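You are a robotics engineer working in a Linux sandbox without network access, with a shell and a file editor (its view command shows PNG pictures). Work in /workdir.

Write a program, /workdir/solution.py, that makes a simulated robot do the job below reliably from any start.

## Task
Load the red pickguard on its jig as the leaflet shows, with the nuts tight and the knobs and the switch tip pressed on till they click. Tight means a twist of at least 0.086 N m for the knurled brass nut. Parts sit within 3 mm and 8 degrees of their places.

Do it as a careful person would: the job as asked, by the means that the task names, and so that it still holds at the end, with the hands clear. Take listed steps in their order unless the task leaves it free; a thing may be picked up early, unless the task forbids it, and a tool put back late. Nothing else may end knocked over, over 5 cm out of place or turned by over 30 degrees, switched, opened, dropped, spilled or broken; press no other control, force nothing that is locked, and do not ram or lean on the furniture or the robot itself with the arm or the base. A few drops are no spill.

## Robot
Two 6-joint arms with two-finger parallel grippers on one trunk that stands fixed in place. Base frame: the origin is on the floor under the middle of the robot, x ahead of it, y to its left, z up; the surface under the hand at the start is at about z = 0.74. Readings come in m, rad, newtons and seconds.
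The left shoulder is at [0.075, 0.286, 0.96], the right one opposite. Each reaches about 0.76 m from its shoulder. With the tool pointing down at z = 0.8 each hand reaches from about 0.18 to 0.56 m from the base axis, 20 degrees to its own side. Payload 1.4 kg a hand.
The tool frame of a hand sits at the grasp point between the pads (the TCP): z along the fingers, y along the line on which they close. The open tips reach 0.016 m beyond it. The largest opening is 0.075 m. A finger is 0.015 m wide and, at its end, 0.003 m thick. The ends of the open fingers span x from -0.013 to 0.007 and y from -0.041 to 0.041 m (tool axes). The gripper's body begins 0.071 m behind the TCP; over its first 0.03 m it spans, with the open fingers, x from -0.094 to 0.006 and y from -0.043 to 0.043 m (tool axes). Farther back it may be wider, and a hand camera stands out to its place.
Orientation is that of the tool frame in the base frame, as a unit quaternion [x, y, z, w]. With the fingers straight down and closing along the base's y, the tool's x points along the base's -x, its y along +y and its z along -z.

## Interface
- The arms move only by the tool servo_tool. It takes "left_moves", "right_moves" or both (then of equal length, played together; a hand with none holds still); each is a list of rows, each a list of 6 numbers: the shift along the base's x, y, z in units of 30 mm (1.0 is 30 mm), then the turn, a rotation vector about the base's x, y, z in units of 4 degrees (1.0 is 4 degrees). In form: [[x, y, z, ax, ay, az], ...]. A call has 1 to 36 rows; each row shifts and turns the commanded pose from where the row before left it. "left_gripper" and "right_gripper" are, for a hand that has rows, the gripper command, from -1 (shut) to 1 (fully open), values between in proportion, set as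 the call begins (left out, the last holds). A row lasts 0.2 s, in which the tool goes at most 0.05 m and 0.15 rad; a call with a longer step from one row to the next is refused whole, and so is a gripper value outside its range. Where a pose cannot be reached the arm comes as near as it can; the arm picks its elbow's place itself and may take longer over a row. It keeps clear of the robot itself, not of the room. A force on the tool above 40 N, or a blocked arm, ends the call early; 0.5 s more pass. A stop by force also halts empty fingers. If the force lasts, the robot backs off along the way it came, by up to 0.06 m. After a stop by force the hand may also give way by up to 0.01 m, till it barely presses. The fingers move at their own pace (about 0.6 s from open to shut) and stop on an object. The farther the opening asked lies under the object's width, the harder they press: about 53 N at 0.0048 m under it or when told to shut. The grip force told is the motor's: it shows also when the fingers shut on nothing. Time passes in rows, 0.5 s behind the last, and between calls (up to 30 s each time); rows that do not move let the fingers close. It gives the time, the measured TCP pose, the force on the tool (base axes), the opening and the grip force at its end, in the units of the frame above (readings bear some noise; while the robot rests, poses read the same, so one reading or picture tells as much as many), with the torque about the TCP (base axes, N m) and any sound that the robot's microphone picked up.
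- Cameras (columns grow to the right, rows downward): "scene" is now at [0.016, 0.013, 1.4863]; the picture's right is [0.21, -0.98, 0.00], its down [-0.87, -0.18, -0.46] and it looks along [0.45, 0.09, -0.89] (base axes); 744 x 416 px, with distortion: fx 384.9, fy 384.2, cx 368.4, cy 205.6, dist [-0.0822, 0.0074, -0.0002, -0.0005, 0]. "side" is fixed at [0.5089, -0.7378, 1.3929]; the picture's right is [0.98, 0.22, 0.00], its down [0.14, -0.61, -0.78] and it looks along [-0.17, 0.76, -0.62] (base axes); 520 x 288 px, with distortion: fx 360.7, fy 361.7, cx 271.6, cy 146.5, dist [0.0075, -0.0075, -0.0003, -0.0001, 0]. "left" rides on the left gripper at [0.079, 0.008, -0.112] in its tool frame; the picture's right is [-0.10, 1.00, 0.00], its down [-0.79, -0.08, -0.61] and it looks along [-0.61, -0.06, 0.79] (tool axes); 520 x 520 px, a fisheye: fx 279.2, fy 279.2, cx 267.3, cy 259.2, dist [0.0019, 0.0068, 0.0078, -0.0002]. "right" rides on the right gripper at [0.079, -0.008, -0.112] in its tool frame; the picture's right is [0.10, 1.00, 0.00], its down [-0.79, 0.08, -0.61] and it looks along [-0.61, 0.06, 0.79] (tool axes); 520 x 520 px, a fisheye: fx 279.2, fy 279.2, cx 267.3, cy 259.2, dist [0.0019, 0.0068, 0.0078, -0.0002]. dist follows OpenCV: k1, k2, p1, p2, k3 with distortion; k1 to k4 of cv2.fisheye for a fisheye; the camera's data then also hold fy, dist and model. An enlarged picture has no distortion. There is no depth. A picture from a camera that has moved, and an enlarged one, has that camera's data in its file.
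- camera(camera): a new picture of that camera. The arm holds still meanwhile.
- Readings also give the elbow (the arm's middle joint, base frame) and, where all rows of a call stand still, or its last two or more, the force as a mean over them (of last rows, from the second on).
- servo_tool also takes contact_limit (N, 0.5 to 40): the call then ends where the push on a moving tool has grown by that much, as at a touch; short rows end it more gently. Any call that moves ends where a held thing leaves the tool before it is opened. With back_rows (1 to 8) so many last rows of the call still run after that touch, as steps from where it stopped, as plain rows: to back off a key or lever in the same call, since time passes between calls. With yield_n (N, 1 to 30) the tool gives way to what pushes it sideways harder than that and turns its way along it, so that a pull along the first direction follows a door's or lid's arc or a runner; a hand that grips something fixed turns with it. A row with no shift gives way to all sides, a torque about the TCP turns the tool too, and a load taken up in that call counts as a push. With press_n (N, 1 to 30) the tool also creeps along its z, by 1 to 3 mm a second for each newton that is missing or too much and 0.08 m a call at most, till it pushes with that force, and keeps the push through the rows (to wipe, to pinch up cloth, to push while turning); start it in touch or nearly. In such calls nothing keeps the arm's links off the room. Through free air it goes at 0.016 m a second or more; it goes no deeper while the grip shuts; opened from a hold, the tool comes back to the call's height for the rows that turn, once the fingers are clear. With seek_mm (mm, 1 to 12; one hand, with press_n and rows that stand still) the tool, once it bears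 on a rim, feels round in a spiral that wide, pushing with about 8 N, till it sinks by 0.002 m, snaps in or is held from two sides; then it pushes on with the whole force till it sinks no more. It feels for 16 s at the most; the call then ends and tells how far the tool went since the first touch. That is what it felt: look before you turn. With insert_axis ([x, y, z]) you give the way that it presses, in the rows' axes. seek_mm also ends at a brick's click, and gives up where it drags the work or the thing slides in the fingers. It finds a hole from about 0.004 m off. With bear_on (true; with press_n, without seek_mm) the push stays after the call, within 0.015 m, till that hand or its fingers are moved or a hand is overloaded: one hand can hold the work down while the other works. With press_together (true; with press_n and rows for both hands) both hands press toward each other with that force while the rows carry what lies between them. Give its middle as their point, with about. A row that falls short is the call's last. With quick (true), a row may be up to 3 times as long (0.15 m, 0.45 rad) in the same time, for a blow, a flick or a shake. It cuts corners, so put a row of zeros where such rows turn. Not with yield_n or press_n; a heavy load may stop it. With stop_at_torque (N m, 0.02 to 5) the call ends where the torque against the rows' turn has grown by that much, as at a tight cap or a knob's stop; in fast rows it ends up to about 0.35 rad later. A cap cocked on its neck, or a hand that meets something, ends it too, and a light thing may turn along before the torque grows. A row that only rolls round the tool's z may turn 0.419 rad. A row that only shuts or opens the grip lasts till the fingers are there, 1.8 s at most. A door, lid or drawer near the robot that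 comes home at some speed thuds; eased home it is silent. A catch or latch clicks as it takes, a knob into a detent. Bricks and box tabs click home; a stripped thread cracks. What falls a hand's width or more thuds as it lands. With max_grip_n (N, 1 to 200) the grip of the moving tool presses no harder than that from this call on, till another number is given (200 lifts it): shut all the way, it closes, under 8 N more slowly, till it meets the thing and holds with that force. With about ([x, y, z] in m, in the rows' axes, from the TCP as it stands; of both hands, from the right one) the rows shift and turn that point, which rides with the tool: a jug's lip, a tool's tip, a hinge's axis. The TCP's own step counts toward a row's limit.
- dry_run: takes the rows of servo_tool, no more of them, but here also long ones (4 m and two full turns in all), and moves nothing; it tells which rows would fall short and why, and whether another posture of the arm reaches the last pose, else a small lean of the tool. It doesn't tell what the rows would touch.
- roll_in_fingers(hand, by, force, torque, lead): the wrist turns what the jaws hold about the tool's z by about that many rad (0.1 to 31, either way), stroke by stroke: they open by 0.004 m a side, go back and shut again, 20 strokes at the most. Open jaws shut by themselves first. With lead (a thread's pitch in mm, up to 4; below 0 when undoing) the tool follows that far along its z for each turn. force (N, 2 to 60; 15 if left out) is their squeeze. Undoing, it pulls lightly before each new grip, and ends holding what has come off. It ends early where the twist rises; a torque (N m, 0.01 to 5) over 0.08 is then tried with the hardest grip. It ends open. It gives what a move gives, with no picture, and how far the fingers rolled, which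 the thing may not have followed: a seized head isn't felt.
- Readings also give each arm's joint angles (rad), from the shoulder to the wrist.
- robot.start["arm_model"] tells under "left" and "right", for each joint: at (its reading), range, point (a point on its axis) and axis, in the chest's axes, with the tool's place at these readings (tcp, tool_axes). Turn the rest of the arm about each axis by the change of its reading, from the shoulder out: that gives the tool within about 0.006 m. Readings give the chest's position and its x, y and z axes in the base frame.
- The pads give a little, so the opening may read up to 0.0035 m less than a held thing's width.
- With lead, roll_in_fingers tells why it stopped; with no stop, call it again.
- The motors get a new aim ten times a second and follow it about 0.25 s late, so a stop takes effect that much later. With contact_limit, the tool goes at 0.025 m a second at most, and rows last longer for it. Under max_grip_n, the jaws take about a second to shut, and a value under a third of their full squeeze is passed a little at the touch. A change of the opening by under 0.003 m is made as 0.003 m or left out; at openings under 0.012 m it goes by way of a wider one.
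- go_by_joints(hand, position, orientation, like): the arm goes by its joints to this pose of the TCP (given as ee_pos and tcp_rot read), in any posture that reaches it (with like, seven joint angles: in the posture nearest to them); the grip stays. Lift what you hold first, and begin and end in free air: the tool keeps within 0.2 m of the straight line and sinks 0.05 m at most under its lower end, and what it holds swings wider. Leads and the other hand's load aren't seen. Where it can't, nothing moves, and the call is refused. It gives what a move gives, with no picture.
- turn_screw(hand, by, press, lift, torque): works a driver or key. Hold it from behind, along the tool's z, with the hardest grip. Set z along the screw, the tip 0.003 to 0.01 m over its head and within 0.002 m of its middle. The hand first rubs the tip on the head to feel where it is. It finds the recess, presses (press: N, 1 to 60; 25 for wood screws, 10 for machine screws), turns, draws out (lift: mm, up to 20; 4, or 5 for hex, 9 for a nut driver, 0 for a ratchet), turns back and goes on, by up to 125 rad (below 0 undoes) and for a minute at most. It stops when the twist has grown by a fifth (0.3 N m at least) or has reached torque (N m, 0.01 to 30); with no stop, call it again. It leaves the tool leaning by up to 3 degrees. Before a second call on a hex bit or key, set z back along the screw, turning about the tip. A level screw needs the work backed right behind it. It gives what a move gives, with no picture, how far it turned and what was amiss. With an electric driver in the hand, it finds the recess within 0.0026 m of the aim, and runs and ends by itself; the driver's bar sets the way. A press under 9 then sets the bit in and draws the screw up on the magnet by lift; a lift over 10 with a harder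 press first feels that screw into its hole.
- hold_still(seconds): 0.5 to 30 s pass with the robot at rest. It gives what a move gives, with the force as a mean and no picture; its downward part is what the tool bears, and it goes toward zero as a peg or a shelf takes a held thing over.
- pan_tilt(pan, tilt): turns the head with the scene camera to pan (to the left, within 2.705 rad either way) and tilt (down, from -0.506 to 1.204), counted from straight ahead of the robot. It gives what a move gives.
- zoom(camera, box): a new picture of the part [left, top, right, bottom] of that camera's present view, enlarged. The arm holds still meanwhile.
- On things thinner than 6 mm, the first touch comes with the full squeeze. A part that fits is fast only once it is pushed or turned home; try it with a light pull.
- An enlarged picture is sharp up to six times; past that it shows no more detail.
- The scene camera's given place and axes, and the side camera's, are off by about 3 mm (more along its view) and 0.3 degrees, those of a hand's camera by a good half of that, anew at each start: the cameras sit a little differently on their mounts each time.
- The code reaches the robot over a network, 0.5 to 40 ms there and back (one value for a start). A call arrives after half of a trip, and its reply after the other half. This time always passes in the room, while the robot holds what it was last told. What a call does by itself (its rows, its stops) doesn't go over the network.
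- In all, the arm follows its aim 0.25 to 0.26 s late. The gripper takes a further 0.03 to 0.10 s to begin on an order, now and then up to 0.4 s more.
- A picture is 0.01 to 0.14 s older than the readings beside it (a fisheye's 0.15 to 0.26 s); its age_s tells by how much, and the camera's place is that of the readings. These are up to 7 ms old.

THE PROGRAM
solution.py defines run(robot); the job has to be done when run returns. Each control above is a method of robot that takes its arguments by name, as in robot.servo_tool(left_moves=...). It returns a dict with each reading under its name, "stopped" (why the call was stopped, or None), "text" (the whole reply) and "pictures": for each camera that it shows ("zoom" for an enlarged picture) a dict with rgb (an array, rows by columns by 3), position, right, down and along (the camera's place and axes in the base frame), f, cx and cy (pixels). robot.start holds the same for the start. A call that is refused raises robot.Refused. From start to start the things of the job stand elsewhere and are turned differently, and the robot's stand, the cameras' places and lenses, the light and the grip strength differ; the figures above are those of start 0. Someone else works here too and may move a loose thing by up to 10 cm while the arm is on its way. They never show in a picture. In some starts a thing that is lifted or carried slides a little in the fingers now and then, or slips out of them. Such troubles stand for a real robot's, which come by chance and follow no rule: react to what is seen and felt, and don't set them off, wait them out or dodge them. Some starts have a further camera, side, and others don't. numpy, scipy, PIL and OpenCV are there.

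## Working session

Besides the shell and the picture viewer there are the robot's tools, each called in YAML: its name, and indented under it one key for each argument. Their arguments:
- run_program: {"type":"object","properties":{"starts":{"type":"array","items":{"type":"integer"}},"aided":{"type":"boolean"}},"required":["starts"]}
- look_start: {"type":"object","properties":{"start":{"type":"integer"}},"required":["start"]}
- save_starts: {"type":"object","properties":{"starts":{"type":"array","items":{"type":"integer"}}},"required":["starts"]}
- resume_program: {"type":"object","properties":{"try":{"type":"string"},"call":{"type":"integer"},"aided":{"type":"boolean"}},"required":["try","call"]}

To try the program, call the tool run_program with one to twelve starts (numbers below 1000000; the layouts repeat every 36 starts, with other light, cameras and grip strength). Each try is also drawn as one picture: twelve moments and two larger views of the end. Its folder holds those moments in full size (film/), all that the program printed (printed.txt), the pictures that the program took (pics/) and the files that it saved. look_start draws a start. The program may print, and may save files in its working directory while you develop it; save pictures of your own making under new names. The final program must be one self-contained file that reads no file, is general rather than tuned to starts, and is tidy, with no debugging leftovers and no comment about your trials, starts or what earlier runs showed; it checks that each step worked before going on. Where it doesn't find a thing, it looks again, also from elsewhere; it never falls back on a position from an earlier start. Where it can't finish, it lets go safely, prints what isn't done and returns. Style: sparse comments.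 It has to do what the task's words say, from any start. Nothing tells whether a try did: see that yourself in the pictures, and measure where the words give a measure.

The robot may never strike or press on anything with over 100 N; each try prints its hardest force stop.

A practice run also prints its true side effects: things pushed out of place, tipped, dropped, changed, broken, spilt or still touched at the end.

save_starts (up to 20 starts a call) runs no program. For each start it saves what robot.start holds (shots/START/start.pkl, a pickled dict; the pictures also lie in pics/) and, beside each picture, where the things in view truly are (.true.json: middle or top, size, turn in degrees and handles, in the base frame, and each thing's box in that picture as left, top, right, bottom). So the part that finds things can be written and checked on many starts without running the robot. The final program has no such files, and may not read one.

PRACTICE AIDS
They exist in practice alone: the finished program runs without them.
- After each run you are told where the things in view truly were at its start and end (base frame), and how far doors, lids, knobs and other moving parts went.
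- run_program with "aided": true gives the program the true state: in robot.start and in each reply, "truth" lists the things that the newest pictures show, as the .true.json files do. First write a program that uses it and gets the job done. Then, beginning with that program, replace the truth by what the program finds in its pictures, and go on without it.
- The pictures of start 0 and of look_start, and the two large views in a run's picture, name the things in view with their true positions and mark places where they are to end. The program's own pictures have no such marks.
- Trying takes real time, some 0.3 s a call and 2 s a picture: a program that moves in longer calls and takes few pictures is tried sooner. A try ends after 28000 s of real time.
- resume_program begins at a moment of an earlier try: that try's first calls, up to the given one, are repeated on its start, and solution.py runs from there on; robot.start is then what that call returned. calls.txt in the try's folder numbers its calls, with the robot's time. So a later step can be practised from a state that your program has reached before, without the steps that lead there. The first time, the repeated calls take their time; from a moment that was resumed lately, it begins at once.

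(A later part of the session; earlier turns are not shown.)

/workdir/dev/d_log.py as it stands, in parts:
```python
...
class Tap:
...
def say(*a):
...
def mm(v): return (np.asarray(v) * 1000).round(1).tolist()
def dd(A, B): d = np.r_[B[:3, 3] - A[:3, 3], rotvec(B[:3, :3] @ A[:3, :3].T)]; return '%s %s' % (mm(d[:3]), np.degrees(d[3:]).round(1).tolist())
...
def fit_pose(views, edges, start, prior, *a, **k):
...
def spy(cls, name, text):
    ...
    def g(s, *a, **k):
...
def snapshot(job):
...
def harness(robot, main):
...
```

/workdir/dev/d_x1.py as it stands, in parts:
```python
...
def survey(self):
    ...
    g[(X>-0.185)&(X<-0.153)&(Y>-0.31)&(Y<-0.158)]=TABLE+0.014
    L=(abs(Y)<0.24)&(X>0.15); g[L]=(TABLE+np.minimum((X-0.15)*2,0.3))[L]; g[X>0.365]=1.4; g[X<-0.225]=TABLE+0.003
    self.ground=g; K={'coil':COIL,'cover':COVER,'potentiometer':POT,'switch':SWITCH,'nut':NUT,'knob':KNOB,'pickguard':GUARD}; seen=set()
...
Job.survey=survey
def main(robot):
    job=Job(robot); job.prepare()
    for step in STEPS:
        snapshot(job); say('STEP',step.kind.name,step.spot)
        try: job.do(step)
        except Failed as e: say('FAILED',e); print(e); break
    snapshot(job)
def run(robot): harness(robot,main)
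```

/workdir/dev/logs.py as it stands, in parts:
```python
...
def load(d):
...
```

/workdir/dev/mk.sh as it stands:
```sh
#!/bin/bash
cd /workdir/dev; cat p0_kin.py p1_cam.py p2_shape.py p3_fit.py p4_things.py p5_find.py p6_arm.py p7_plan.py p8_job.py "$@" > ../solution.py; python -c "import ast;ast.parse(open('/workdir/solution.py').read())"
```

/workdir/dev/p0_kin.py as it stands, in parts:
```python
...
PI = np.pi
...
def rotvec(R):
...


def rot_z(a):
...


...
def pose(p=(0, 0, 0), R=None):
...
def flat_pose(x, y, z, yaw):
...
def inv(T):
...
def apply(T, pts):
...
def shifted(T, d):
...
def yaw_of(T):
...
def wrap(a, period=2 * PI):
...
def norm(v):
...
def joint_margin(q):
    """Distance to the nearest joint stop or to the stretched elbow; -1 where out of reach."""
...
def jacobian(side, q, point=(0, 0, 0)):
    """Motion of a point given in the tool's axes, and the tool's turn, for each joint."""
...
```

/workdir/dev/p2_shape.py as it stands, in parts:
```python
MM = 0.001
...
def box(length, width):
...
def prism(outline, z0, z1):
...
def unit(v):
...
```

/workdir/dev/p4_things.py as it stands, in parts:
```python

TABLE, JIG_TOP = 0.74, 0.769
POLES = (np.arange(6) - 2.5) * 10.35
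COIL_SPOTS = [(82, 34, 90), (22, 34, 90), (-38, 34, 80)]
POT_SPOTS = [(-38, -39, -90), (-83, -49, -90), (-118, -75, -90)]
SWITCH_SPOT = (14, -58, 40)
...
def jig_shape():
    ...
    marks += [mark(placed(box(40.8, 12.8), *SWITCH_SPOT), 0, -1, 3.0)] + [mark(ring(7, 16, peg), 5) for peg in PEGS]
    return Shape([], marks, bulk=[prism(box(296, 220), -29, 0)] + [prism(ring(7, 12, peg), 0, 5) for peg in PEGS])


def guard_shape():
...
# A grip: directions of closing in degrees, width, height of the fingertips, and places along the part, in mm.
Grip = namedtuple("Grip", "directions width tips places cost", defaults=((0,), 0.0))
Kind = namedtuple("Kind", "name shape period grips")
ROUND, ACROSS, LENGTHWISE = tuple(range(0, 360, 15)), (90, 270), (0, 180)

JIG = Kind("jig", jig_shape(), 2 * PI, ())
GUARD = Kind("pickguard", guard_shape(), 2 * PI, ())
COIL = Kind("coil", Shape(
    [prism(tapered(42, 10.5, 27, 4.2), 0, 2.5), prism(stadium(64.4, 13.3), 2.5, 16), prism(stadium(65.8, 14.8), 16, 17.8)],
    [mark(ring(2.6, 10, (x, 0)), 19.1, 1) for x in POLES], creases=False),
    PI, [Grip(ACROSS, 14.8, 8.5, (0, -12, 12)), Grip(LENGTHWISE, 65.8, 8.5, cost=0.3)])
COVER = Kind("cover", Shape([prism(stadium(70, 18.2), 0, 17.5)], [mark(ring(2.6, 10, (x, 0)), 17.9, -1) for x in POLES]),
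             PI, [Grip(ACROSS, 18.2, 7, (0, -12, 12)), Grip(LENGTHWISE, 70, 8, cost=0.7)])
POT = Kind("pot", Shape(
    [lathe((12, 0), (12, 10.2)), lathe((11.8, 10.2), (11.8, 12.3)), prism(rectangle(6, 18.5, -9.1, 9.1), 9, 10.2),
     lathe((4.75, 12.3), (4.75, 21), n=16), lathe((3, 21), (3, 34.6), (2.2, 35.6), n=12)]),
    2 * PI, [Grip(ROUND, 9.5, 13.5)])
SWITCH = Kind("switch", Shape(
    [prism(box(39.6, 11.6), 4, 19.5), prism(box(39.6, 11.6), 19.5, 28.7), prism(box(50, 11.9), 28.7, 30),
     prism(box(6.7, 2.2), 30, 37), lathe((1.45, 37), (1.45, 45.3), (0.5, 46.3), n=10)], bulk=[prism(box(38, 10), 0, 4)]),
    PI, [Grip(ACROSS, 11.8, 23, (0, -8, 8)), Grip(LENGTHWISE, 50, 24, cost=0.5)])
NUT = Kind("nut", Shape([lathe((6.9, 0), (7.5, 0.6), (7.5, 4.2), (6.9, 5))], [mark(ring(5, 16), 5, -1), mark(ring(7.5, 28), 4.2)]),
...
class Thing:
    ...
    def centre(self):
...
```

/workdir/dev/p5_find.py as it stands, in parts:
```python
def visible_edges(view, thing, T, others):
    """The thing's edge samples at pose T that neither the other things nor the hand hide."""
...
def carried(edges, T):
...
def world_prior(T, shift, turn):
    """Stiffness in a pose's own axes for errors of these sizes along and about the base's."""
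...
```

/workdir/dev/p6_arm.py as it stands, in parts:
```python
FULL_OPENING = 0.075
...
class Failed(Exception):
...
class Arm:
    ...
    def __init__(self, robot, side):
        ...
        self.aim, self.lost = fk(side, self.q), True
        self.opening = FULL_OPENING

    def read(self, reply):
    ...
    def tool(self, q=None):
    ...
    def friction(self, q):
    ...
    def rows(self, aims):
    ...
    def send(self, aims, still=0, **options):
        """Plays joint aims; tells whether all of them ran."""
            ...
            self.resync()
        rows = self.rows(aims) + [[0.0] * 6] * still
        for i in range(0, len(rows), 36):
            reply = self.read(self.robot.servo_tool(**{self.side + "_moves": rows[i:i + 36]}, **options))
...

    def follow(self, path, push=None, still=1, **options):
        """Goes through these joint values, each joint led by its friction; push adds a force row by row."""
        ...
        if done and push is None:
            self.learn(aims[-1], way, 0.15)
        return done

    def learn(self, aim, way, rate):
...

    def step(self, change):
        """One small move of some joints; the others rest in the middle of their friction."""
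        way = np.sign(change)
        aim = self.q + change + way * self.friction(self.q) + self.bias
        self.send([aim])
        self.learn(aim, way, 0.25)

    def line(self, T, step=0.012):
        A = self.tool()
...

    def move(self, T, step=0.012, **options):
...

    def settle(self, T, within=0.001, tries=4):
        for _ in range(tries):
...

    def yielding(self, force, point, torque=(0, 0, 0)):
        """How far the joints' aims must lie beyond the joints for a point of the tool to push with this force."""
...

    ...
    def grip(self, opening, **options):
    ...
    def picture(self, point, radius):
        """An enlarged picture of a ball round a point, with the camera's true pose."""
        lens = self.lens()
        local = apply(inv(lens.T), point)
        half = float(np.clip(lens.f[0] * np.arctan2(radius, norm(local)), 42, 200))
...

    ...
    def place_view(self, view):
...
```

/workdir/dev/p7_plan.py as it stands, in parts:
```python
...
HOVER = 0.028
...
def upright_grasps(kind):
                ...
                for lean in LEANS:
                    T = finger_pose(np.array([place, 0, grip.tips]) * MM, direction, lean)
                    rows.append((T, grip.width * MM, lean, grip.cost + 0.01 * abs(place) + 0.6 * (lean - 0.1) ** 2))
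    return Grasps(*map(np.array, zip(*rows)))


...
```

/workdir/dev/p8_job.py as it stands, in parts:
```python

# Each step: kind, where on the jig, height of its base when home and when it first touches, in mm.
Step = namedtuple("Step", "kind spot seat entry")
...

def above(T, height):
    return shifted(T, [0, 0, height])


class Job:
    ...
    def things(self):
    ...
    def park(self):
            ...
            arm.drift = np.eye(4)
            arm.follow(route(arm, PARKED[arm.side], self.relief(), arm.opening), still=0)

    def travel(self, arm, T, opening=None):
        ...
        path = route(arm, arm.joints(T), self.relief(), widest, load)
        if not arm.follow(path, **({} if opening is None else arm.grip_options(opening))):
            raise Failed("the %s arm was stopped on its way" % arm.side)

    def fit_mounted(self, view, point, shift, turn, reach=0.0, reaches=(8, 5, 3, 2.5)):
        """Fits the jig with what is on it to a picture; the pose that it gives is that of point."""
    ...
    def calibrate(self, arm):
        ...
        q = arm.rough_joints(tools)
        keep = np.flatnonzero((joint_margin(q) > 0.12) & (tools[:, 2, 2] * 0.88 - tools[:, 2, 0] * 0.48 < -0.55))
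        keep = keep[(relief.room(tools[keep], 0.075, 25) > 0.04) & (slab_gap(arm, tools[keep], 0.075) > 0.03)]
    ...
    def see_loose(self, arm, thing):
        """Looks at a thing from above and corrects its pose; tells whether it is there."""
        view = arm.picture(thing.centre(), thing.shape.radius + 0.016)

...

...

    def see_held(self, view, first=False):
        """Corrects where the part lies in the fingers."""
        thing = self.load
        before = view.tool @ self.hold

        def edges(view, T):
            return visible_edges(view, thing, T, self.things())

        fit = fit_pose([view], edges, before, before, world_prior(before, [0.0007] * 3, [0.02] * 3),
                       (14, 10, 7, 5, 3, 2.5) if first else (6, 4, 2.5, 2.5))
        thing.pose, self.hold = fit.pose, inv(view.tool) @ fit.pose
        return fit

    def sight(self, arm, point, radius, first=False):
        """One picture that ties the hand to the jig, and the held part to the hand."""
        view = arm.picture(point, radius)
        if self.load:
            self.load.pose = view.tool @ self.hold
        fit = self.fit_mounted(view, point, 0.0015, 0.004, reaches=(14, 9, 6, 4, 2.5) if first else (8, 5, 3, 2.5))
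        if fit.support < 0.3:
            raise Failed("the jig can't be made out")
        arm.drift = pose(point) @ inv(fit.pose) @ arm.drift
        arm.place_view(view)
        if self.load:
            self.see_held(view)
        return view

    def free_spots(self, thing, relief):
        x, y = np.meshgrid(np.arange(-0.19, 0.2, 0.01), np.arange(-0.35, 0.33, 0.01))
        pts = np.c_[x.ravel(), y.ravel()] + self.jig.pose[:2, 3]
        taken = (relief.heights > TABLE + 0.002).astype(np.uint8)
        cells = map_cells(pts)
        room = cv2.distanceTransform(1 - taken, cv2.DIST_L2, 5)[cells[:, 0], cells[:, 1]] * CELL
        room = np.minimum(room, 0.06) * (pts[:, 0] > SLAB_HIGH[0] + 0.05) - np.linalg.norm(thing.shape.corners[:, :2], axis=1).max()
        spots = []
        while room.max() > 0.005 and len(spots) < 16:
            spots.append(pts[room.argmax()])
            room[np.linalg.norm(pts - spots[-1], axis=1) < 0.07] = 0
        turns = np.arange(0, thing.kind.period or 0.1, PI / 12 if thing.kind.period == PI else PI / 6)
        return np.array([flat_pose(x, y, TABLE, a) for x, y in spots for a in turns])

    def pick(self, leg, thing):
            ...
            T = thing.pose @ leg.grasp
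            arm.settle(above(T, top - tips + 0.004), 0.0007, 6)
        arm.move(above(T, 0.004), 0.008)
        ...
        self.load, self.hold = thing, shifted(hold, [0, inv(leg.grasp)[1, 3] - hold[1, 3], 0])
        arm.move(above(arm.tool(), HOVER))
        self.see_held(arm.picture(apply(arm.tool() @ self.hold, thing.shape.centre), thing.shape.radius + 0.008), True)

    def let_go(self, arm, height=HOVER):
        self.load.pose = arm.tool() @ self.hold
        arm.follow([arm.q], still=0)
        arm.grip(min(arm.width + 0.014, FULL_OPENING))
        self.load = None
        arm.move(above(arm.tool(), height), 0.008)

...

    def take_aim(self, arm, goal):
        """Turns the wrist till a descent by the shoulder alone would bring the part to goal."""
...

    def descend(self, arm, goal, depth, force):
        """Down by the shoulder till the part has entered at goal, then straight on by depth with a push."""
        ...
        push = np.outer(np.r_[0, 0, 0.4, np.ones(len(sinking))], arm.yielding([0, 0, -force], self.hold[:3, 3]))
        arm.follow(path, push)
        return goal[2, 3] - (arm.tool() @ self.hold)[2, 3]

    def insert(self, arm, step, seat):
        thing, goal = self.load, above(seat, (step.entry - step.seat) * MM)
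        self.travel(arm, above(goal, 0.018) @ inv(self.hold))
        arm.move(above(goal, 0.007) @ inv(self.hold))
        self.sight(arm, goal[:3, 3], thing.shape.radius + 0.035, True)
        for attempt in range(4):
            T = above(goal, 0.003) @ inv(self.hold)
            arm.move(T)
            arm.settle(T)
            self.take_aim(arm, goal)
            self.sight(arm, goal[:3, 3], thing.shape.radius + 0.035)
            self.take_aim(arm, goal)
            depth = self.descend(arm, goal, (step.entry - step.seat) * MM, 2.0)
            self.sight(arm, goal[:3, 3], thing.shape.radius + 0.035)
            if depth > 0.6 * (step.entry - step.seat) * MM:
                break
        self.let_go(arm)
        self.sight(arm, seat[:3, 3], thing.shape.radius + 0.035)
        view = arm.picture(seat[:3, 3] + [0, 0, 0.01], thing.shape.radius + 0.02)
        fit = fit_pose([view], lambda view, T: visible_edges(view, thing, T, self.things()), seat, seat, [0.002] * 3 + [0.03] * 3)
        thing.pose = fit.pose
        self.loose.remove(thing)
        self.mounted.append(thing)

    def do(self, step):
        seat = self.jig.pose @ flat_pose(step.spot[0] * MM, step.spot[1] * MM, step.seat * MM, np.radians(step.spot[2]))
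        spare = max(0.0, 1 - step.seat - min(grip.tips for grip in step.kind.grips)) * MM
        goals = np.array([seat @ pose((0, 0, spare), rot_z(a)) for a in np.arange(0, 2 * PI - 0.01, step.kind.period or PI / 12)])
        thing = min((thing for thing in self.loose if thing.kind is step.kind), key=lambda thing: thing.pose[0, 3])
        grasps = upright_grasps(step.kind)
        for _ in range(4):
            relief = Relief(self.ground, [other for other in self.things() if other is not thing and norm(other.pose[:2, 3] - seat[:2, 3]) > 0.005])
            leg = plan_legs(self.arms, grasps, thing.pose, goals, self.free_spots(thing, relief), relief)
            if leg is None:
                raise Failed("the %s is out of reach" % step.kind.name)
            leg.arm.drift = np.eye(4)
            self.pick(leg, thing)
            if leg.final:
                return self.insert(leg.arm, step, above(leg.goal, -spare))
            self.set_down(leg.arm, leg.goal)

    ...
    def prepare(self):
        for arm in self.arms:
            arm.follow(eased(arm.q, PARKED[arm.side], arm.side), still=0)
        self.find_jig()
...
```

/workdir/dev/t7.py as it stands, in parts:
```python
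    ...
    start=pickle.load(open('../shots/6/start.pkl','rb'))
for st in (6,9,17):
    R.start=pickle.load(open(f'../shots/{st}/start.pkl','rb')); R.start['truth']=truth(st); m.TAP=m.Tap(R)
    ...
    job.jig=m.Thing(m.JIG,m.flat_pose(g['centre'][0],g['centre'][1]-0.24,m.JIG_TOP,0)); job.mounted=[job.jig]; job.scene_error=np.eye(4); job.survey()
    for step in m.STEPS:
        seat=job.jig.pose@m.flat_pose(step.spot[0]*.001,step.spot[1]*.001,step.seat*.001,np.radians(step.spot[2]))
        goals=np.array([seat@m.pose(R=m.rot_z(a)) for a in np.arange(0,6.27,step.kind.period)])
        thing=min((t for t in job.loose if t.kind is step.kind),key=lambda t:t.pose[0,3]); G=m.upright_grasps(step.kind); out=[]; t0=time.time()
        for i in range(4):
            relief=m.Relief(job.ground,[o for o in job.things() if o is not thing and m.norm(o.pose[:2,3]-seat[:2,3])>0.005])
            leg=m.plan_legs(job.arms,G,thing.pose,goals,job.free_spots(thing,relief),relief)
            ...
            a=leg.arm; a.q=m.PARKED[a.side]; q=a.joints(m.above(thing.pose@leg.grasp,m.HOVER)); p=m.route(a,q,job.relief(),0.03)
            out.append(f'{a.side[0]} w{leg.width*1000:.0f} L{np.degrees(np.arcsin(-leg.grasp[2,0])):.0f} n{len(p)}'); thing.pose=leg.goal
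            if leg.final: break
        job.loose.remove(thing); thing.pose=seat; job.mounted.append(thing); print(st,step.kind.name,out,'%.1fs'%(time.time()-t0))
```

View /workdir/pics/a.png

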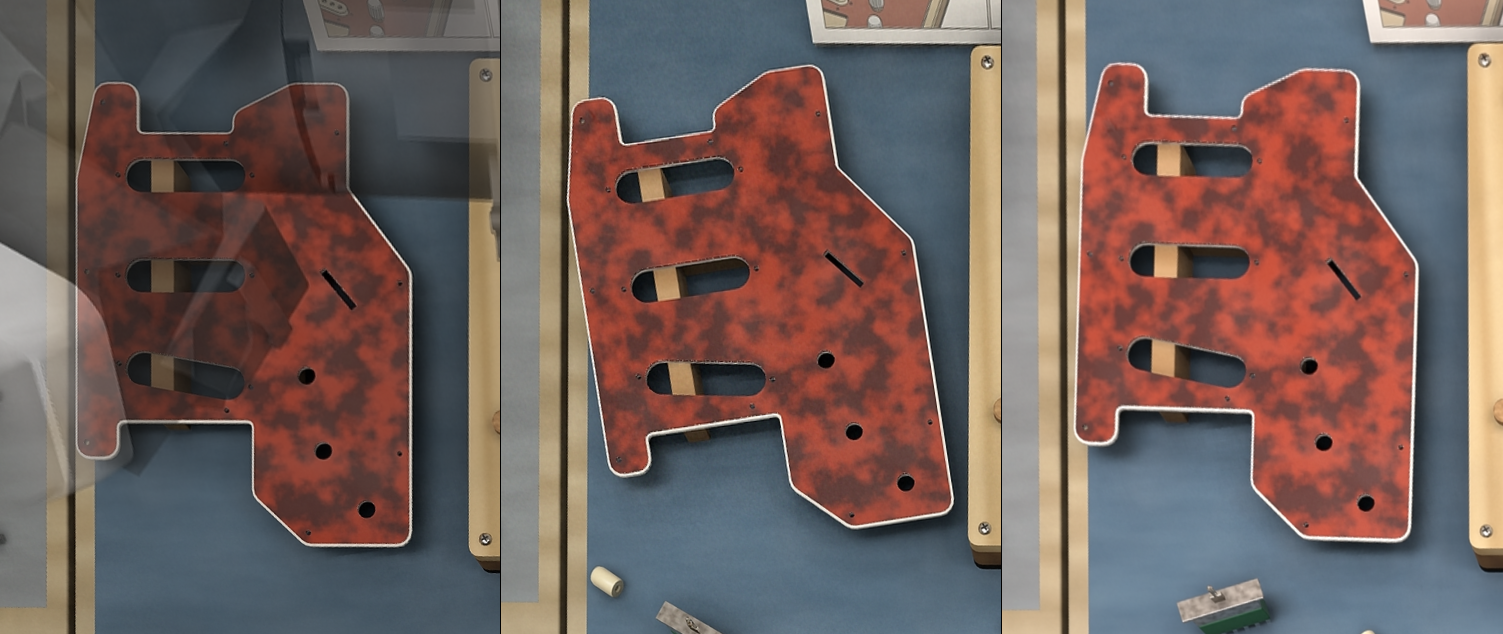

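```bash
cd /workdir/dev && python - <<'E'
import re
s=open('p4_things.py').read()
s=s.replace("TABLE, JIG_TOP = 0.74, 0.769","TABLE, JIG_TOP = 0.74, 0.77")
s=s.replace('defaults=((0,), 0.0))','defaults=(((0, 0),), 0.0))')
s=s.replace("ROUND, ACROSS, LENGTHWISE = tuple(range(0, 360, 15)), (90, 270), (0, 180)","ROUND, ACROSS, LENGTHWISE = tuple(range(0, 360, 15)), (90, 270), (0, 180)\nALONG = ((0, 0), (-10, 0), (10, 0))")
s=s.replace("(0, -12, 12)","ALONG").replace("(0, -8, 8)","ALONG")
s=s.replace('guard_shape(), 2 * PI, ())','guard_shape(), 2 * PI, [Grip(ACROSS, 25.5, -3, ((-76.5, 87.5),))])')
s=s.replace("prism(box(296, 220), -29, 0)","prism(box(296, 220), -30, 0)")
open('p4_things.py','w').write(s)
s=open('p7_plan.py').read()
s=s.replace("np.array([place, 0, grip.tips]) * MM","np.r_[place, grip.tips] * MM").replace("0.01 * abs(place)","0.01 * norm(np.subtract(place, grip.places[0]))")
open('p7_plan.py','w').write(s)
s=open('p6_arm.py').read()
s=s.replace("""        rows = self.rows(aims) + [[0.0] * 6] * still
""","""        rows, self.calm = self.rows(aims) + [[0.0] * 6] * still, still > 1 or not aims
""")
s=s.replace("self.opening = FULL_OPENING\n","self.opening, self.calm, self.lead = FULL_OPENING, True, np.zeros(6)\n",1)
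s=s.replace("def follow(self, path, push=None, still=1, **options):","def follow(self, path, push=None, still=0, **options):")
a=s.index("    def step(self"); b=s.index("    def line(self")
s=s[:a]+'''    def step(self, change):
        """One small move of some joints; the others rest in the middle of their friction."""
        way, before = np.sign(change), self.q
        self.lead = np.where(self.lead * way > 0, self.lead, 0)
        self.send([self.q + change + way * 0.85 * self.friction(self.q) + self.bias + self.lead])
        self.lead = np.where((self.q - before) * way < 0.3 * np.abs(change), self.lead + 0.0015 * way, 0)

'''+s[b:]
a=s.index("    def settle(self"); b=s.index("    def yielding(self")
s=s[:a]+'''    def settle(self, goal, hold=np.eye(4), within=0.001, reach=0.02, rise=0.0, tries=6):
        """Small steps of shoulder and wrist till a frame held by the hand is at goal; gives what is left.

        reach weighs the heading. With rise, it stops that high, where the shoulder alone would carry it on to goal."""
        for attempt in range(tries + 1):
            P, J = self.tool() @ hold, jacobian(self.side, self.q, hold[:3, 3])
            miss = np.r_[goal[:3, 3] - P[:3, 3], rotvec(goal[:3, :3] @ P[:3, :3].T)[2] * (reach > 0)]
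            slope = J[:2, 1] / J[2, 1] * (rise > 0)
            miss[:3] -= np.r_[slope * miss[2], -rise]
            error = max(norm(miss[:2]), abs(miss[3]) * reach)
            level = abs(miss[2]) < max(0.4 * rise, within)
            if (level and error < within) or attempt == tries:
                return error
            J = np.vstack([J[:2] - np.outer(slope, J[2]), J[2], J[5]])
            joints, aims = ([3, 4, 5], [0, 1, 3]) if level else ([1, 3, 4, 5], [0, 1, 2, 3])
            change = np.zeros(6)
            change[joints] = np.linalg.solve(J[np.ix_(aims, joints)], miss[aims])
            self.step(change * (np.abs(change) * [0, 0.5, 0, 0.25, 0.18, reach] > 0.5 * within))

'''+s[b:]
s=s.replace("""        lens = self.lens()
        local =""","""        if not self.calm:
            self.send([], still=1)
        lens = self.lens()
        local =""")
s=s.replace("self.learn(aims[-1], way, 0.15)","self.learn(aims[-1], way, 0.08)")
open('p6_arm.py','w').write(s)

s=open('p8_job.py').read()
a=s.index("# Each step"); b=s.index("def above(")
s=s[:a]+'''# Each step: kind, where on the jig, and in mm the height of its base when home and where it first touches.
Step = namedtuple("Step", "kind spot seat entry")
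STEPS = ([Step(COIL, spot, -8.0, 0.0) for spot in COIL_SPOTS] + [Step(COVER, spot, -5.2, 10.5) for spot in COIL_SPOTS]
         + [Step(POT, spot, -8.0, 0.0) for spot in POT_SPOTS] + [Step(SWITCH, SWITCH_SPOT, -24.0, 0.0)]
         + [Step(GUARD, (0, 0, 0), 5.0, 27.6)])


'''+s[b:]
s=s.replace("arm.opening), still=0)","arm.opening))").replace("arm.side), still=0)","arm.side))").replace("arm.follow([arm.q], still=0)","arm.follow([arm.q])")
s=s.replace("if not arm.follow(path, **(","if not arm.follow(path, still=3, **(")
s=s.replace("keep = np.flatnonzero((joint_margin(q) > 0.12) &","keep = np.flatnonzero((joint_margin(q) > 0.12) & (q[:, 2] > 0.9) &")
a=s.index("    def see_held("); b=s.index("    def free_spots(")
s=s[:a]+'''    def see_held(self, view, first=False):
        """Corrects where the part lies in the fingers."""
        thing, frame = self.load, view.tool @ pose((0, 0, 0.01))
        inner = inv(frame) @ view.tool @ self.hold

        def edges(view, T):
            return carried(visible_edges(view, thing, T @ inner, self.things()), inner)

        fit = fit_pose([view], edges, frame, frame, [0.0007] * 3 + [0.02] * 3, (18, 13, 9, 6, 4, 2.5) if first else (8, 5, 3, 2.5))
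        thing.pose = fit.pose @ inner
        self.hold = inv(view.tool) @ thing.pose
        return fit

    def refit(self, view, thing, shift=0.001, turn=0.02):
        """Corrects the place and heading of a part that stands on the jig."""
        fit = fit_pose([view], lambda view, T: visible_edges(view, thing, T, self.things()), thing.pose, thing.pose,
                       world_prior(thing.pose, [shift, shift, 0.00005], [0.0005, 0.0005, turn]), (7, 5, 3, 2.5))
        if fit.support > 0.4 and fit.count > 20:
            thing.pose = fit.pose

    def sight(self, arm, point, radius, target=None):
        """One picture that ties the hand to the jig, and the held part to the hand."""
        view = arm.picture(point, radius)
        if self.load:
            self.load.pose = view.tool @ self.hold
        fit = self.fit_mounted(view, point, 0.002, 0.004, reaches=(18, 12, 8, 5, 3, 2.5))
        if fit.support < 0.3:
            raise Failed("the jig can't be made out")
        arm.drift = pose(point) @ inv(fit.pose) @ arm.drift
        arm.place_view(view)
        if self.load:
            self.see_held(view)
        if target:
            self.refit(view, target)
        return view

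'''+s[b:]
s=s.replace("arm.settle(above(T, top - tips + 0.004), 0.0007, 6)","arm.settle(above(T, top - tips + 0.004), within=0.0007)")
a=s.index("    def take_aim("); b=s.index("    def descend(")
s=s[:a]+s[b:]
s=s.replace("""        arm.follow(path, push)
        return goal[2, 3] - (arm.tool() @ self.hold)[2, 3]
""","""        arm.follow(path, push, still=2)
""")
a=s.index("    def insert("); b=s.index("    def do(")
s=s[:a]+'''    def insert(self, arm, step, seat):
        thing, depth = self.load, (step.entry - step.seat) * MM
        target = self.beneath(step, seat)
        relative = inv(target.pose) @ seat if target else None
        reach, radius = thing.shape.radius if thing.kind.period else 0.0, thing.shape.radius + 0.035
        goal = above(seat, depth)
        self.travel(arm, above(goal, 0.02) @ inv(self.hold))
        arm.move(above(goal, 0.009) @ inv(self.hold), still=2)
        self.sight(arm, goal[:3, 3], radius, target)
        for offset in (0, 0, 0.4, -0.4, 0.8, -0.8, 0, 0):
            arm.settle(goal, self.hold, 0.0008, reach, 0.003)
            view = self.sight(arm, goal[:3, 3], radius, target)
            seat = target.pose @ relative if target else seat
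            goal = above(seat, depth)
            aim = shifted(goal, unit((goal[:3, 3] - view.T[:3, 3]) * [1, 1, 0]) * offset * MM)
            arm.settle(aim, self.hold, 0.0003, reach, 0.003, 10)
            self.descend(arm, aim, depth, 4.0)
            drift = arm.drift
            self.sight(arm, goal[:3, 3], radius)
            arm.drift, sunk = drift, goal[2, 3] - thing.pose[2, 3]
            if sunk > 0.6 * depth:
                break
            arm.move(above(goal, 0.004) @ inv(self.hold))
        else:
            raise Failed("the %s does not go in" % thing.kind.name)
        self.let_go(arm)
        thing.pose = seat
        view = self.sight(arm, seat[:3, 3], radius)
        fit = fit_pose([view], lambda view, T: visible_edges(view, thing, T, self.things()), seat, seat, [0.002] * 3 + [0.03] * 3)
        self.refit(view, thing)
        self.loose.remove(thing)
        self.mounted.append(thing)

    def beneath(self, step, seat):
        """The part that this one goes onto."""
        near = [thing for thing in self.mounted[1:] if thing.kind is not GUARD and norm(thing.pose[:2, 3] - seat[:2, 3]) < 0.005]
        return near[0] if near else None

    def lay_guard(self, arm, step, seat):
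        thing, point = self.load, apply(seat, [-0.04, 0.02, 0.02])
        self.travel(arm, above(seat, 0.045) @ inv(self.hold))
        self.sight(arm, point, 0.2)
        for height, within in ((0.034, 0.001), (0.027, 0.0006), (0.017, 0.0006), (0.012, 0.0004)):
            arm.move(above(seat, height) @ inv(self.hold), 0.004, still=2)
            self.sight(arm, point, 0.2)
            inner = pose((-0.03, -0.02, 0))
            arm.settle(above(seat, height) @ inner, self.hold @ inner, within, 0.1)
            self.sight(arm, point, 0.2)
        arm.move(above(seat, -0.002) @ inv(self.hold), 0.002, still=2)
        self.sight(arm, point, 0.2)
        self.let_go(arm)
        thing.pose = seat
        view = self.sight(arm, point, 0.2)
        fit = fit_pose([view], lambda view, T: visible_edges(view, thing, T, self.things()), seat, seat, [0.004] * 3 + [0.05] * 3, (18, 12, 8, 5, 3, 2.5))
        thing.pose = fit.pose
        self.loose.remove(thing)
        self.mounted.append(thing)

'''+s[b:]
s=s.replace("return self.insert(leg.arm, step, above(leg.goal, -spare))","return (self.lay_guard if step.kind is GUARD else self.insert)(leg.arm, step, above(leg.goal, -spare))")
s=s.replace("""other is not thing and norm(other.pose[:2, 3] - seat[:2, 3]) > 0.005])""","""other not in (thing, self.beneath(step, seat))])""")
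s=s.replace("        view = arm.picture(thing.centre(), thing.shape.radius + 0.016)","        view = arm.picture(thing.centre(), thing.shape.radius + 0.016)")
s=s.replace("""        arm.move(above(arm.tool(), HOVER))
        self.see_held(""","""        arm.move(above(arm.tool(), HOVER), still=2)
        self.see_held(""")
s=s.replace("arm.move(above(arm.tool(), height), 0.008)","arm.move(above(arm.tool(), height), 0.008, still=2)")
s=s.replace("        return np.array([flat_pose(x, y, TABLE, a) for x, y in spots for a in turns])","        return np.array([flat_pose(x, y, TABLE, a) for x, y in spots for a in turns])")
open('p8_job.py','w').write(s)
s=open('d_x1.py').read()
s=re.sub(r"spy\(Job,'take_aim'.*\n","",s)
s=re.sub(r"spy\(Arm,'settle'.*\n","spy(Arm,'settle',lambda s,r,T,hold=np.eye(4),*a,**k:'err %s at %s'%(mm(r),dd(T,s.tool()@hold)))\n",s)
s=re.sub(r"spy\(Arm,'move'.*\n","spy(Arm,'move',lambda s,r,T,*a,**k:dd(T,s.tool()))\n",s)
s=re.sub(r"spy\(Job,'descend'.*\n","spy(Job,'descend',lambda s,r,arm,goal,*a:'at %s F %s'%(dd(goal,arm.tool()@s.hold),arm.reply[arm.side+'_ft_force']))\n",s)
s=re.sub(r"spy\(Job,'sight'.*\n","spy(Job,'sight',lambda s,r,arm,p,*a:('part-point %s'%mm(s.load.pose[:3,3]-p)+' %.1f'%np.degrees(wrap(yaw_of(s.load.pose),PI/18)) if s.load.kind is not GUARD else 'guard '+dd(s.jig.pose,s.load.pose)) if s.load else '')\n",s)
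s=s.replace("L=(abs(Y)<0.24)","L=(abs(Y)<0.21)")
s=s.replace("""def main(robot):
    job=Job(robot); job.prepare()
    for step in STEPS:
        snapshot(job); say('STEP',step.kind.name,step.spot)
        try: job.do(step)
        except Failed as e: say('FAILED',e); print(e); break
    snapshot(job)
def run(robot): harness(robot,main)
""","""def main(robot):
    job=Job(robot); job.prepare()
    for step in STEPS:
        snapshot(job); say('STEP',step.kind.name,step.spot)
        try: job.do(step)
        except Failed as e: say('FAILED',e); print(e); break
    snapshot(job)
def run(robot): harness(robot,main)
""")
open('d_x1.py','w').write(s)
s=open('t7.py').read()
s=s.replace("for st in (6,9,17):","for st in map(int,sys.argv[1:]):").replace("goals=np.array([seat@m.pose(R=m.rot_z(a))","spare=max(0,1-step.seat-min(g.tips for g in step.kind.grips))*.001; goals=np.array([seat@m.pose((0,0,spare),m.rot_z(a))")
s=s.replace("if o is not thing and m.norm(o.pose[:2,3]-seat[:2,3])>0.005]","if o not in (thing,job.beneath(step,seat))]").replace("print(st,step.kind.name,out,'%.1fs'%(time.time()-t0))","print(step.kind.name[:3],'>'.join(out),end=' | ')").replace(" n{len(p)}","").replace("    for step in m.STEPS:","    print('\\n',st,end=' ')\n    for step in m.STEPS:")
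open('t7.py','w').write(s)
E
./mk.sh d_log.py d_x1.py && (python t7.py 0 1 2 3 4 5 6 7 8 > /tmp/a.txt 2>&1 & python t7.py 9 10 11 12 13 14 15 16 17 > /tmp/b.txt 2>&1; wait; cat /tmp/a.txt /tmp/b.txt)
```

```text
 0 coi r w15 L32 | coi r w15 L22 | coi r w66 L32>l w15 L-0 | cov l w18 L22 | cov r w70 L32 | cov r w18 L50 | pot r w10 L-0 | pot l w10 L-0 | pot r w10 L-12 | swi l w50 L-0 | pic l w26 L-12 | 
 1 coi l w15 L12 | coi r w15 L42 | coi NONE | cov l w18 L22 | cov l w18 L-0 | cov r w18 L-0>l w18 L-0 | pot l w10 L-12 | pot l w10 L-0 | pot r w10 L-0 | swi l w12 L-0 | pic l w26 L-0 | 
 2 coi l w15 L22 | coi l w15 L42 | coi r w15 L42 | cov l w18 L42 | cov r w18 L32>l w18 L12 | cov NONE | pot l w10 L-0 | pot l w10 L-0 | pot r w10 L42 | swi l w12 L-0 | pic l w26 L-0 | 
 3 coi r w66 L50 | coi r w15 L42 | coi r w66 L42 | cov r w18 L50 | cov r w70 L42 | cov r w18 L50 | pot l w10 L-0 | pot r w10 L-0 | pot r w10 L32 | swi l w12 L-12 | pic l w26 L-0 | 
 4 coi l w66 L42 | coi r w15 L32 | coi NONE | cov l w18 L-22 | cov r w18 L32 | cov r w18 L22 | pot r w10 L-0 | pot r w10 L-0 | pot r w10 L-0 | swi r w12 L12 | pic l w26 L-0 | 
 5 coi l w15 L-0 | coi NONE | coi r w15 L42 | cov l w18 L-0 | cov l w18 L42 | cov l w18 L42 | pot l w10 L-22 | pot l w10 L-0 | pot r w10 L-0 | swi l w12 L-0 | pic l w26 L-0 | 
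 6 coi l w66 L32 | coi r w15 L32 | coi r w66 L32 | cov l w18 L42 | cov r w18 L32 | cov r w70 L32 | pot l w10 L-0 | pot l w10 L-0 | pot r w10 L-0 | swi l w12 L-22 | pic l w26 L-0 | 
 7 coi r w15 L32 | coi r w15 L12 | coi r w66 L42 | cov r w18 L32 | cov r w18 L12 | cov NONE | pot r w10 L-0 | pot l w10 L-0 | pot r w10 L-0 | swi r w12 L32 | pic l w26 L-0 | 
 8 coi l w15 L32 | coi r w66 L42 | coi NONE | cov l w18 L-12 | cov r w70 L42 | cov r w18 L32 | pot l w10 L-0 | pot r w10 L-0 | pot r w10 L-0 | swi l w12 L-0 | pic l w26 L-0 | 
 9 coi r w66 L50 | coi r w15 L42 | coi r w66 L22 | cov r w70 L42 | cov r w18 L42 | cov r w70 L50 | pot r w10 L-0 | pot r w10 L-0 | pot r w10 L-0 | swi r w12 L42 | pic l w26 L-0 | 
 10 coi l w15 L12 | coi l w15 L32 | coi r w66 L50>l w15 L12 | cov l w18 L-22 | cov l w18 L-0 | cov r w18 L32 | pot l w10 L-0 | pot l w10 L-0 | pot r w10 L-0 | swi l w12 L-0 | pic l w26 L-0 | 
 11 coi r w15 L-0>l w15 L22 | coi l w15 L32 | coi NONE | cov l w18 L12 | cov l w18 L42 | cov r w18 L32 | pot l w10 L-0 | pot r w10 L-0 | pot NONE | swi l w12 L-0 | pic l w26 L-0 | 
 12 coi l w15 L32 | coi r w15 L22 | coi r w66 L42 | cov r w18 L32 | cov r w18 L32 | cov r w18 L22 | pot r w10 L-0 | pot r w10 L-0 | pot r w10 L-0 | swi l w12 L-0 | pic l w26 L-0 | 
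 13 coi l w15 L42 | coi r w15 L42 | coi NONE | cov l w18 L42 | cov r w18 L32 | cov r w70 L32 | pot r w10 L-0 | pot r w10 L-0 | pot r w10 L22 | swi r w12 L12 | pic l w26 L-0 | 
 14 coi l w15 L22 | coi r w15 L22 | coi r w15 L12 | cov r w18 L42 | cov NONE | cov r w18 L42 | pot r w10 L-0 | pot r w10 L-0 | pot r w10 L-0 | swi l w12 L-0 | pic l w26 L-0 | 
 15 coi l w66 L32 | coi r w66 L42 | coi r w66 L32 | cov r w70 L50 | cov r w70 L42 | cov NONE | pot l w10 L22 | pot l w10 L-0 | pot r w10 L-0 | swi l w50 L32 | pic l w26 L-0 | 
 16 coi l w15 L32 | coi l w15 L22 | coi r w15 L32 | cov l w18 L42 | cov r w18 L-0>l w18 L-0 | cov r w18 L32 | pot l w10 L-0 | pot l w10 L-0 | pot r w10 L50>r w10 L-0 | swi l w12 L12 | pic l w26 L-0 | 
 17 coi l w15 L42>l w66 L22 | coi l w66 L50 | coi NONE | cov l w70 L42 | cov r w18 L32>l w18 L32 | cov r w70 L50>l w18 L22 | pot l w10 L-0 | pot r w10 L32 | pot l w10 L42 | swi l w12 L12 | pic l w26 L-0 | 
```

run_program:
  starts: [6,3,12,10]
  aided: true

```text
start 6: the program ran to its end; ended at 242 s after 172 calls; force stops 0; side effects: guard coil2 is still touched; picture: runs/016_start6/film.png
truly, at the start (base frame, m): red pickguard middle [0.422, 0.332, 0.763], turned -90.0 degrees; bare single coil middle [0.538, -0.105, 0.749], turned -90.0 degrees; cream coil cover middle [0.623, -0.239, 0.749], turned -86.0 degrees; new potentiometer middle [0.353, -0.122, 0.758], turned 93.0 degrees; bare single coil middle [0.571, -0.225, 0.749], turned -115.0 degrees; cream coil cover middle [0.487, -0.245, 0.749], turned -109.0 degrees; new potentiometer middle [0.384, -0.293, 0.758], turned 117.0 degrees; bare single coil middle [0.46, -0.121, 0.749], turned 29.0 degrees; cream coil cover middle [0.314, -0.289, 0.749],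 turned 105.0 degrees; new potentiometer middle [0.281, -0.044, 0.758], turned 49.0 degrees; green blade switch middle [0.216, 0.121, 0.763], turned -69.0 degrees; knurled brass nut middle [0.384, -0.215, 0.742], turned -79.0 degrees; chrome dome knob middle [0.418, -0.232, 0.749], turned -14.0 degrees; knurled brass nut middle [0.214, -0.066, 0.742], turned 53.0 degrees; chrome dome knob middle [0.315, -0.181, 0.749], turned -102.0 degrees; knurled brass nut middle [0.433, -0.188, 0.742], turned 137.0 degrees
truly, at the end (base frame, m): red pickguard middle [0.422, 0.332, 0.763], turned -90.0 degrees; bare single coil middle [0.538, -0.105, 0.749], turned -90.0 degrees; cream coil cover middle [0.623, -0.239, 0.749], turned -86.0 degrees; new potentiometer middle [0.353, -0.122, 0.758], turned 93.0 degrees; bare single coil middle [0.571, -0.225, 0.749], turned -115.0 degrees; cream coil cover middle [0.487, -0.245, 0.749], turned -109.0 degrees; new potentiometer middle [0.384, -0.293, 0.758], turned 117.0 degrees; bare single coil middle [0.503, 0.121, 0.781], turned 91.0 degrees; cream coil cover middle [0.314, -0.289, 0.749], turned 105.0 degrees; new potentiometer middle [0.281, -0.044, 0.758], turned 49.0 degrees; green blade switch middle [0.216, 0.121, 0.763], turned -69.0 degrees; knurled brass nut middle [0.384, -0.215, 0.742], turned -79.0 degrees; chrome dome knob middle [0.418, -0.232, 0.749], turned -14.0 degrees; knurled brass nut middle [0.214, -0.066, 0.742], turned 53.0 degrees; chrome dome knob middle [0.315, -0.181, 0.749], turned -102.0 degrees; knurled brass nut middle [0.433, -0.188, 0.742], turned 137.0 degrees
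the coil does not go in
172 242 real 261 cpu 15

start 3: the program ran to its end; ended at 244 s after 191 calls; force stops 0; side effects: none; picture: runs/016_start3/film.png
truly, at the start (base frame, m): red pickguard middle [0.471, 0.296, 0.763], turned -86.0 degrees; bare single coil middle [0.594, -0.142, 0.749], turned -96.0 degrees; cream coil cover middle [0.569, -0.278, 0.749], turned 89.0 degrees; new potentiometer middle [0.62, -0.217, 0.758], turned 160.0 degrees; bare single coil middle [0.536, -0.153, 0.749], turned -75.0 degrees; cream coil cover middle [0.62, -0.338, 0.749], turned 117.0 degrees; new potentiometer middle [0.438, -0.181, 0.758], turned -170.0 degrees; bare single coil middle [0.674, -0.241, 0.749], turned -88.0 degrees; cream coil cover middle [0.51, -0.282, 0.749], turned -72.0 degrees; new potentiometer middle [0.274, -0.041, 0.758], turned -34.0 degrees; green blade switch middle [0.287, 0.372, 0.763], turned 126.0 degrees; knurled brass nut middle [0.344, -0.091, 0.742], turned 167.0 degrees; chrome dome knob middle [0.42, -0.253, 0.749], turned 99.0 degrees; chrome dome knob middle [0.345, -0.306, 0.749], turned -103.0 degrees; knurled brass nut middle [0.432, -0.107, 0.742], turned 127.0 degrees; chrome dome knob middle [0.288, -0.322, 0.749], turned 77.0 degrees
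truly, at the end (base frame, m): red pickguard middle [0.471, 0.296, 0.763], turned -86.0 degrees; bare single coil middle [0.495, 0.069, 0.771], turned -91.0 degrees; cream coil cover middle [0.569, -0.278, 0.749], turned 89.0 degrees; new potentiometer middle [0.62, -0.217, 0.758], turned 160.0 degrees; bare single coil middle [0.555, 0.069, 0.771], turned -91.0 degrees; cream coil cover middle [0.62, -0.338, 0.749], turned 117.0 degrees; new potentiometer middle [0.438, -0.181, 0.758], turned -170.0 degrees; bare single coil middle [0.674, -0.241, 0.749], turned -88.0 degrees; cream coil cover middle [0.51, -0.282, 0.749], turned -72.0 degrees; new potentiometer middle [0.274, -0.041, 0.758], turned -34.0 degrees; green blade switch middle [0.287, 0.372, 0.763], turned 126.0 degrees; knurled brass nut middle [0.344, -0.091, 0.742], turned 167.0 degrees; chrome dome knob middle [0.42, -0.253, 0.749], turned 99.0 degrees; knurled brass nut middle [0.487, -0.135, 0.742], turned -32.0 degrees; chrome dome knob middle [0.345, -0.306, 0.749], turned -103.0 degrees; knurled brass nut middle [0.432, -0.107, 0.742], turned 127.0 degrees
the coil is out of reach
191 244 real 263 cpu 15

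start 12: the program ran to its end; ended at 195 s after 86 calls; force stops 0; side effects: none; picture: runs/016_start12/film.png
truly, at the start (base frame, m): red pickguard middle [0.416, 0.27, 0.763], turned -80.0 degrees; bare single coil middle [0.554, -0.155, 0.749], turned -97.0 degrees; cream coil cover middle [0.497, -0.235, 0.749], turned -15.0 degrees; new potentiometer middle [0.335, -0.22, 0.758], turned -176.0 degrees; bare single coil middle [0.51, -0.143, 0.749], turned -91.0 degrees; cream coil cover middle [0.615, -0.297, 0.749], turned 12.0 degrees; new potentiometer middle [0.282, -0.342, 0.758], turned -173.0 degrees; bare single coil middle [0.388, -0.142, 0.749], turned -101.0 degrees; cream coil cover middle [0.536, -0.315, 0.749], turned -98.0 degrees; new potentiometer middle [0.417, -0.244, 0.758], turned -14.0 degrees; green blade switch middle [0.23, 0.261, 0.763], turned 79.0 degrees; knurled brass nut middle [0.307, -0.269, 0.742], turned 135.0 degrees; chrome dome knob middle [0.323, -0.177, 0.749], turned -62.0 degrees; knurled brass nut middle [0.24, 0.08, 0.742], turned -55.0 degrees; chrome dome knob middle [0.569, -0.238, 0.749], turned -125.0 degrees; knurled brass nut middle [0.288, -0.188, 0.742], turned 21.0 degrees
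truly, at the end (base frame, m): red pickguard middle [0.416, 0.27, 0.763], turned -80.0 degrees; bare single coil middle [0.554, -0.155, 0.749], turned -98.0 degrees; cream coil cover middle [0.497, -0.235, 0.749], turned -15.0 degrees; new potentiometer middle [0.335, -0.22, 0.758], turned -176.0 degrees; bare single coil middle [0.533, -0.125, 0.749], turned -94.0 degrees; cream coil cover middle [0.615, -0.297, 0.749], turned 12.0 degrees; new potentiometer middle [0.282, -0.342, 0.758], turned -173.0 degrees; bare single coil middle [0.505, 0.069, 0.771], turned -90.0 degrees; cream coil cover middle [0.536, -0.315, 0.749], turned -98.0 degrees; new potentiometer middle [0.417, -0.244, 0.758], turned -14.0 degrees; green blade switch middle [0.23, 0.261, 0.763], turned 79.0 degrees; knurled brass nut middle [0.307, -0.269, 0.742], turned 135.0 degrees; chrome dome knob middle [0.323, -0.177, 0.749], turned -62.0 degrees; knurled brass nut middle [0.24, 0.08, 0.742], turned -55.0 degrees; chrome dome knob middle [0.569, -0.238, 0.749], turned -125.0 degrees; knurled brass nut middle [0.288, -0.188, 0.742], turned 21.0 degrees
the right arm was stopped on its way
86 195 real 182 cpu 14

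start 10: the program ran to its end; ended at 523 s after 375 calls; force stops 1, the hardest at 48 N; side effects: guard pot0 is still touched; picture: runs/016_start10/film.png
truly, at the start (base frame, m): red pickguard middle [0.425, 0.381, 0.763], turned -80.0 degrees; bare single coil middle [0.681, -0.147, 0.749], turned 119.0 degrees; cream coil cover middle [0.349, -0.023, 0.749], turned -91.0 degrees; new potentiometer middle [0.235, 0.182, 0.758], turned -163.0 degrees; bare single coil middle [0.533, -0.027, 0.749], turned 140.0 degrees; cream coil cover middle [0.479, -0.181, 0.749], turned -115.0 degrees; new potentiometer middle [0.384, -0.244, 0.758], turned -165.0 degrees; bare single coil middle [0.42, -0.051, 0.749], turned -86.0 degrees; cream coil cover middle [0.326, -0.167, 0.749], turned 3.0 degrees; new potentiometer middle [0.361, -0.091, 0.758], turned -169.0 degrees; green blade switch middle [0.225, 0.262, 0.763], turned 119.0 degrees; knurled brass nut middle [0.23, 0.0, 0.742], turned 102.0 degrees; chrome dome knob middle [0.237, -0.245, 0.749], turned -85.0 degrees; knurled brass nut middle [0.238, -0.201, 0.742], turned 57.0 degrees; chrome dome knob middle [0.577, -0.119, 0.749], turned -116.0 degrees; knurled brass nut middle [0.312, -0.11, 0.742], turned 170.0 degrees
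truly, at the end (base frame, m): red pickguard middle [0.425, 0.381, 0.763], turned -80.0 degrees; bare single coil middle [0.385, 0.169, 0.771], turned 80.0 degrees; cream coil cover middle [0.444, 0.17, 0.774], turned 90.0 degrees; new potentiometer middle [0.236, 0.182, 0.758], turned -162.0 degrees; bare single coil middle [0.445, 0.169, 0.771], turned 90.0 degrees; cream coil cover middle [0.385, 0.17, 0.774], turned -100.0 degrees; new potentiometer middle [0.384, -0.244, 0.758], turned -165.0 degrees; bare single coil middle [0.505, 0.169, 0.771], turned 90.0 degrees; cream coil cover middle [0.505, 0.17, 0.774], turned -90.0 degrees; new potentiometer middle [0.361, -0.091, 0.758], turned -169.0 degrees; green blade switch middle [0.225, 0.262, 0.763], turned 119.0 degrees; knurled brass nut middle [0.23, 0.0, 0.742], turned 102.0 degrees; chrome dome knob middle [0.237, -0.245, 0.749], turned -85.0 degrees; knurled brass nut middle [0.238, -0.201, 0.742], turned 57.0 degrees; chrome dome knob middle [0.577, -0.119, 0.749], turned -116.0 degrees; knurled brass nut middle [0.312, -0.11, 0.742], turned 170.0 degrees
the fingers did not close on the pot
375 523 real 615 cpu 23
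```

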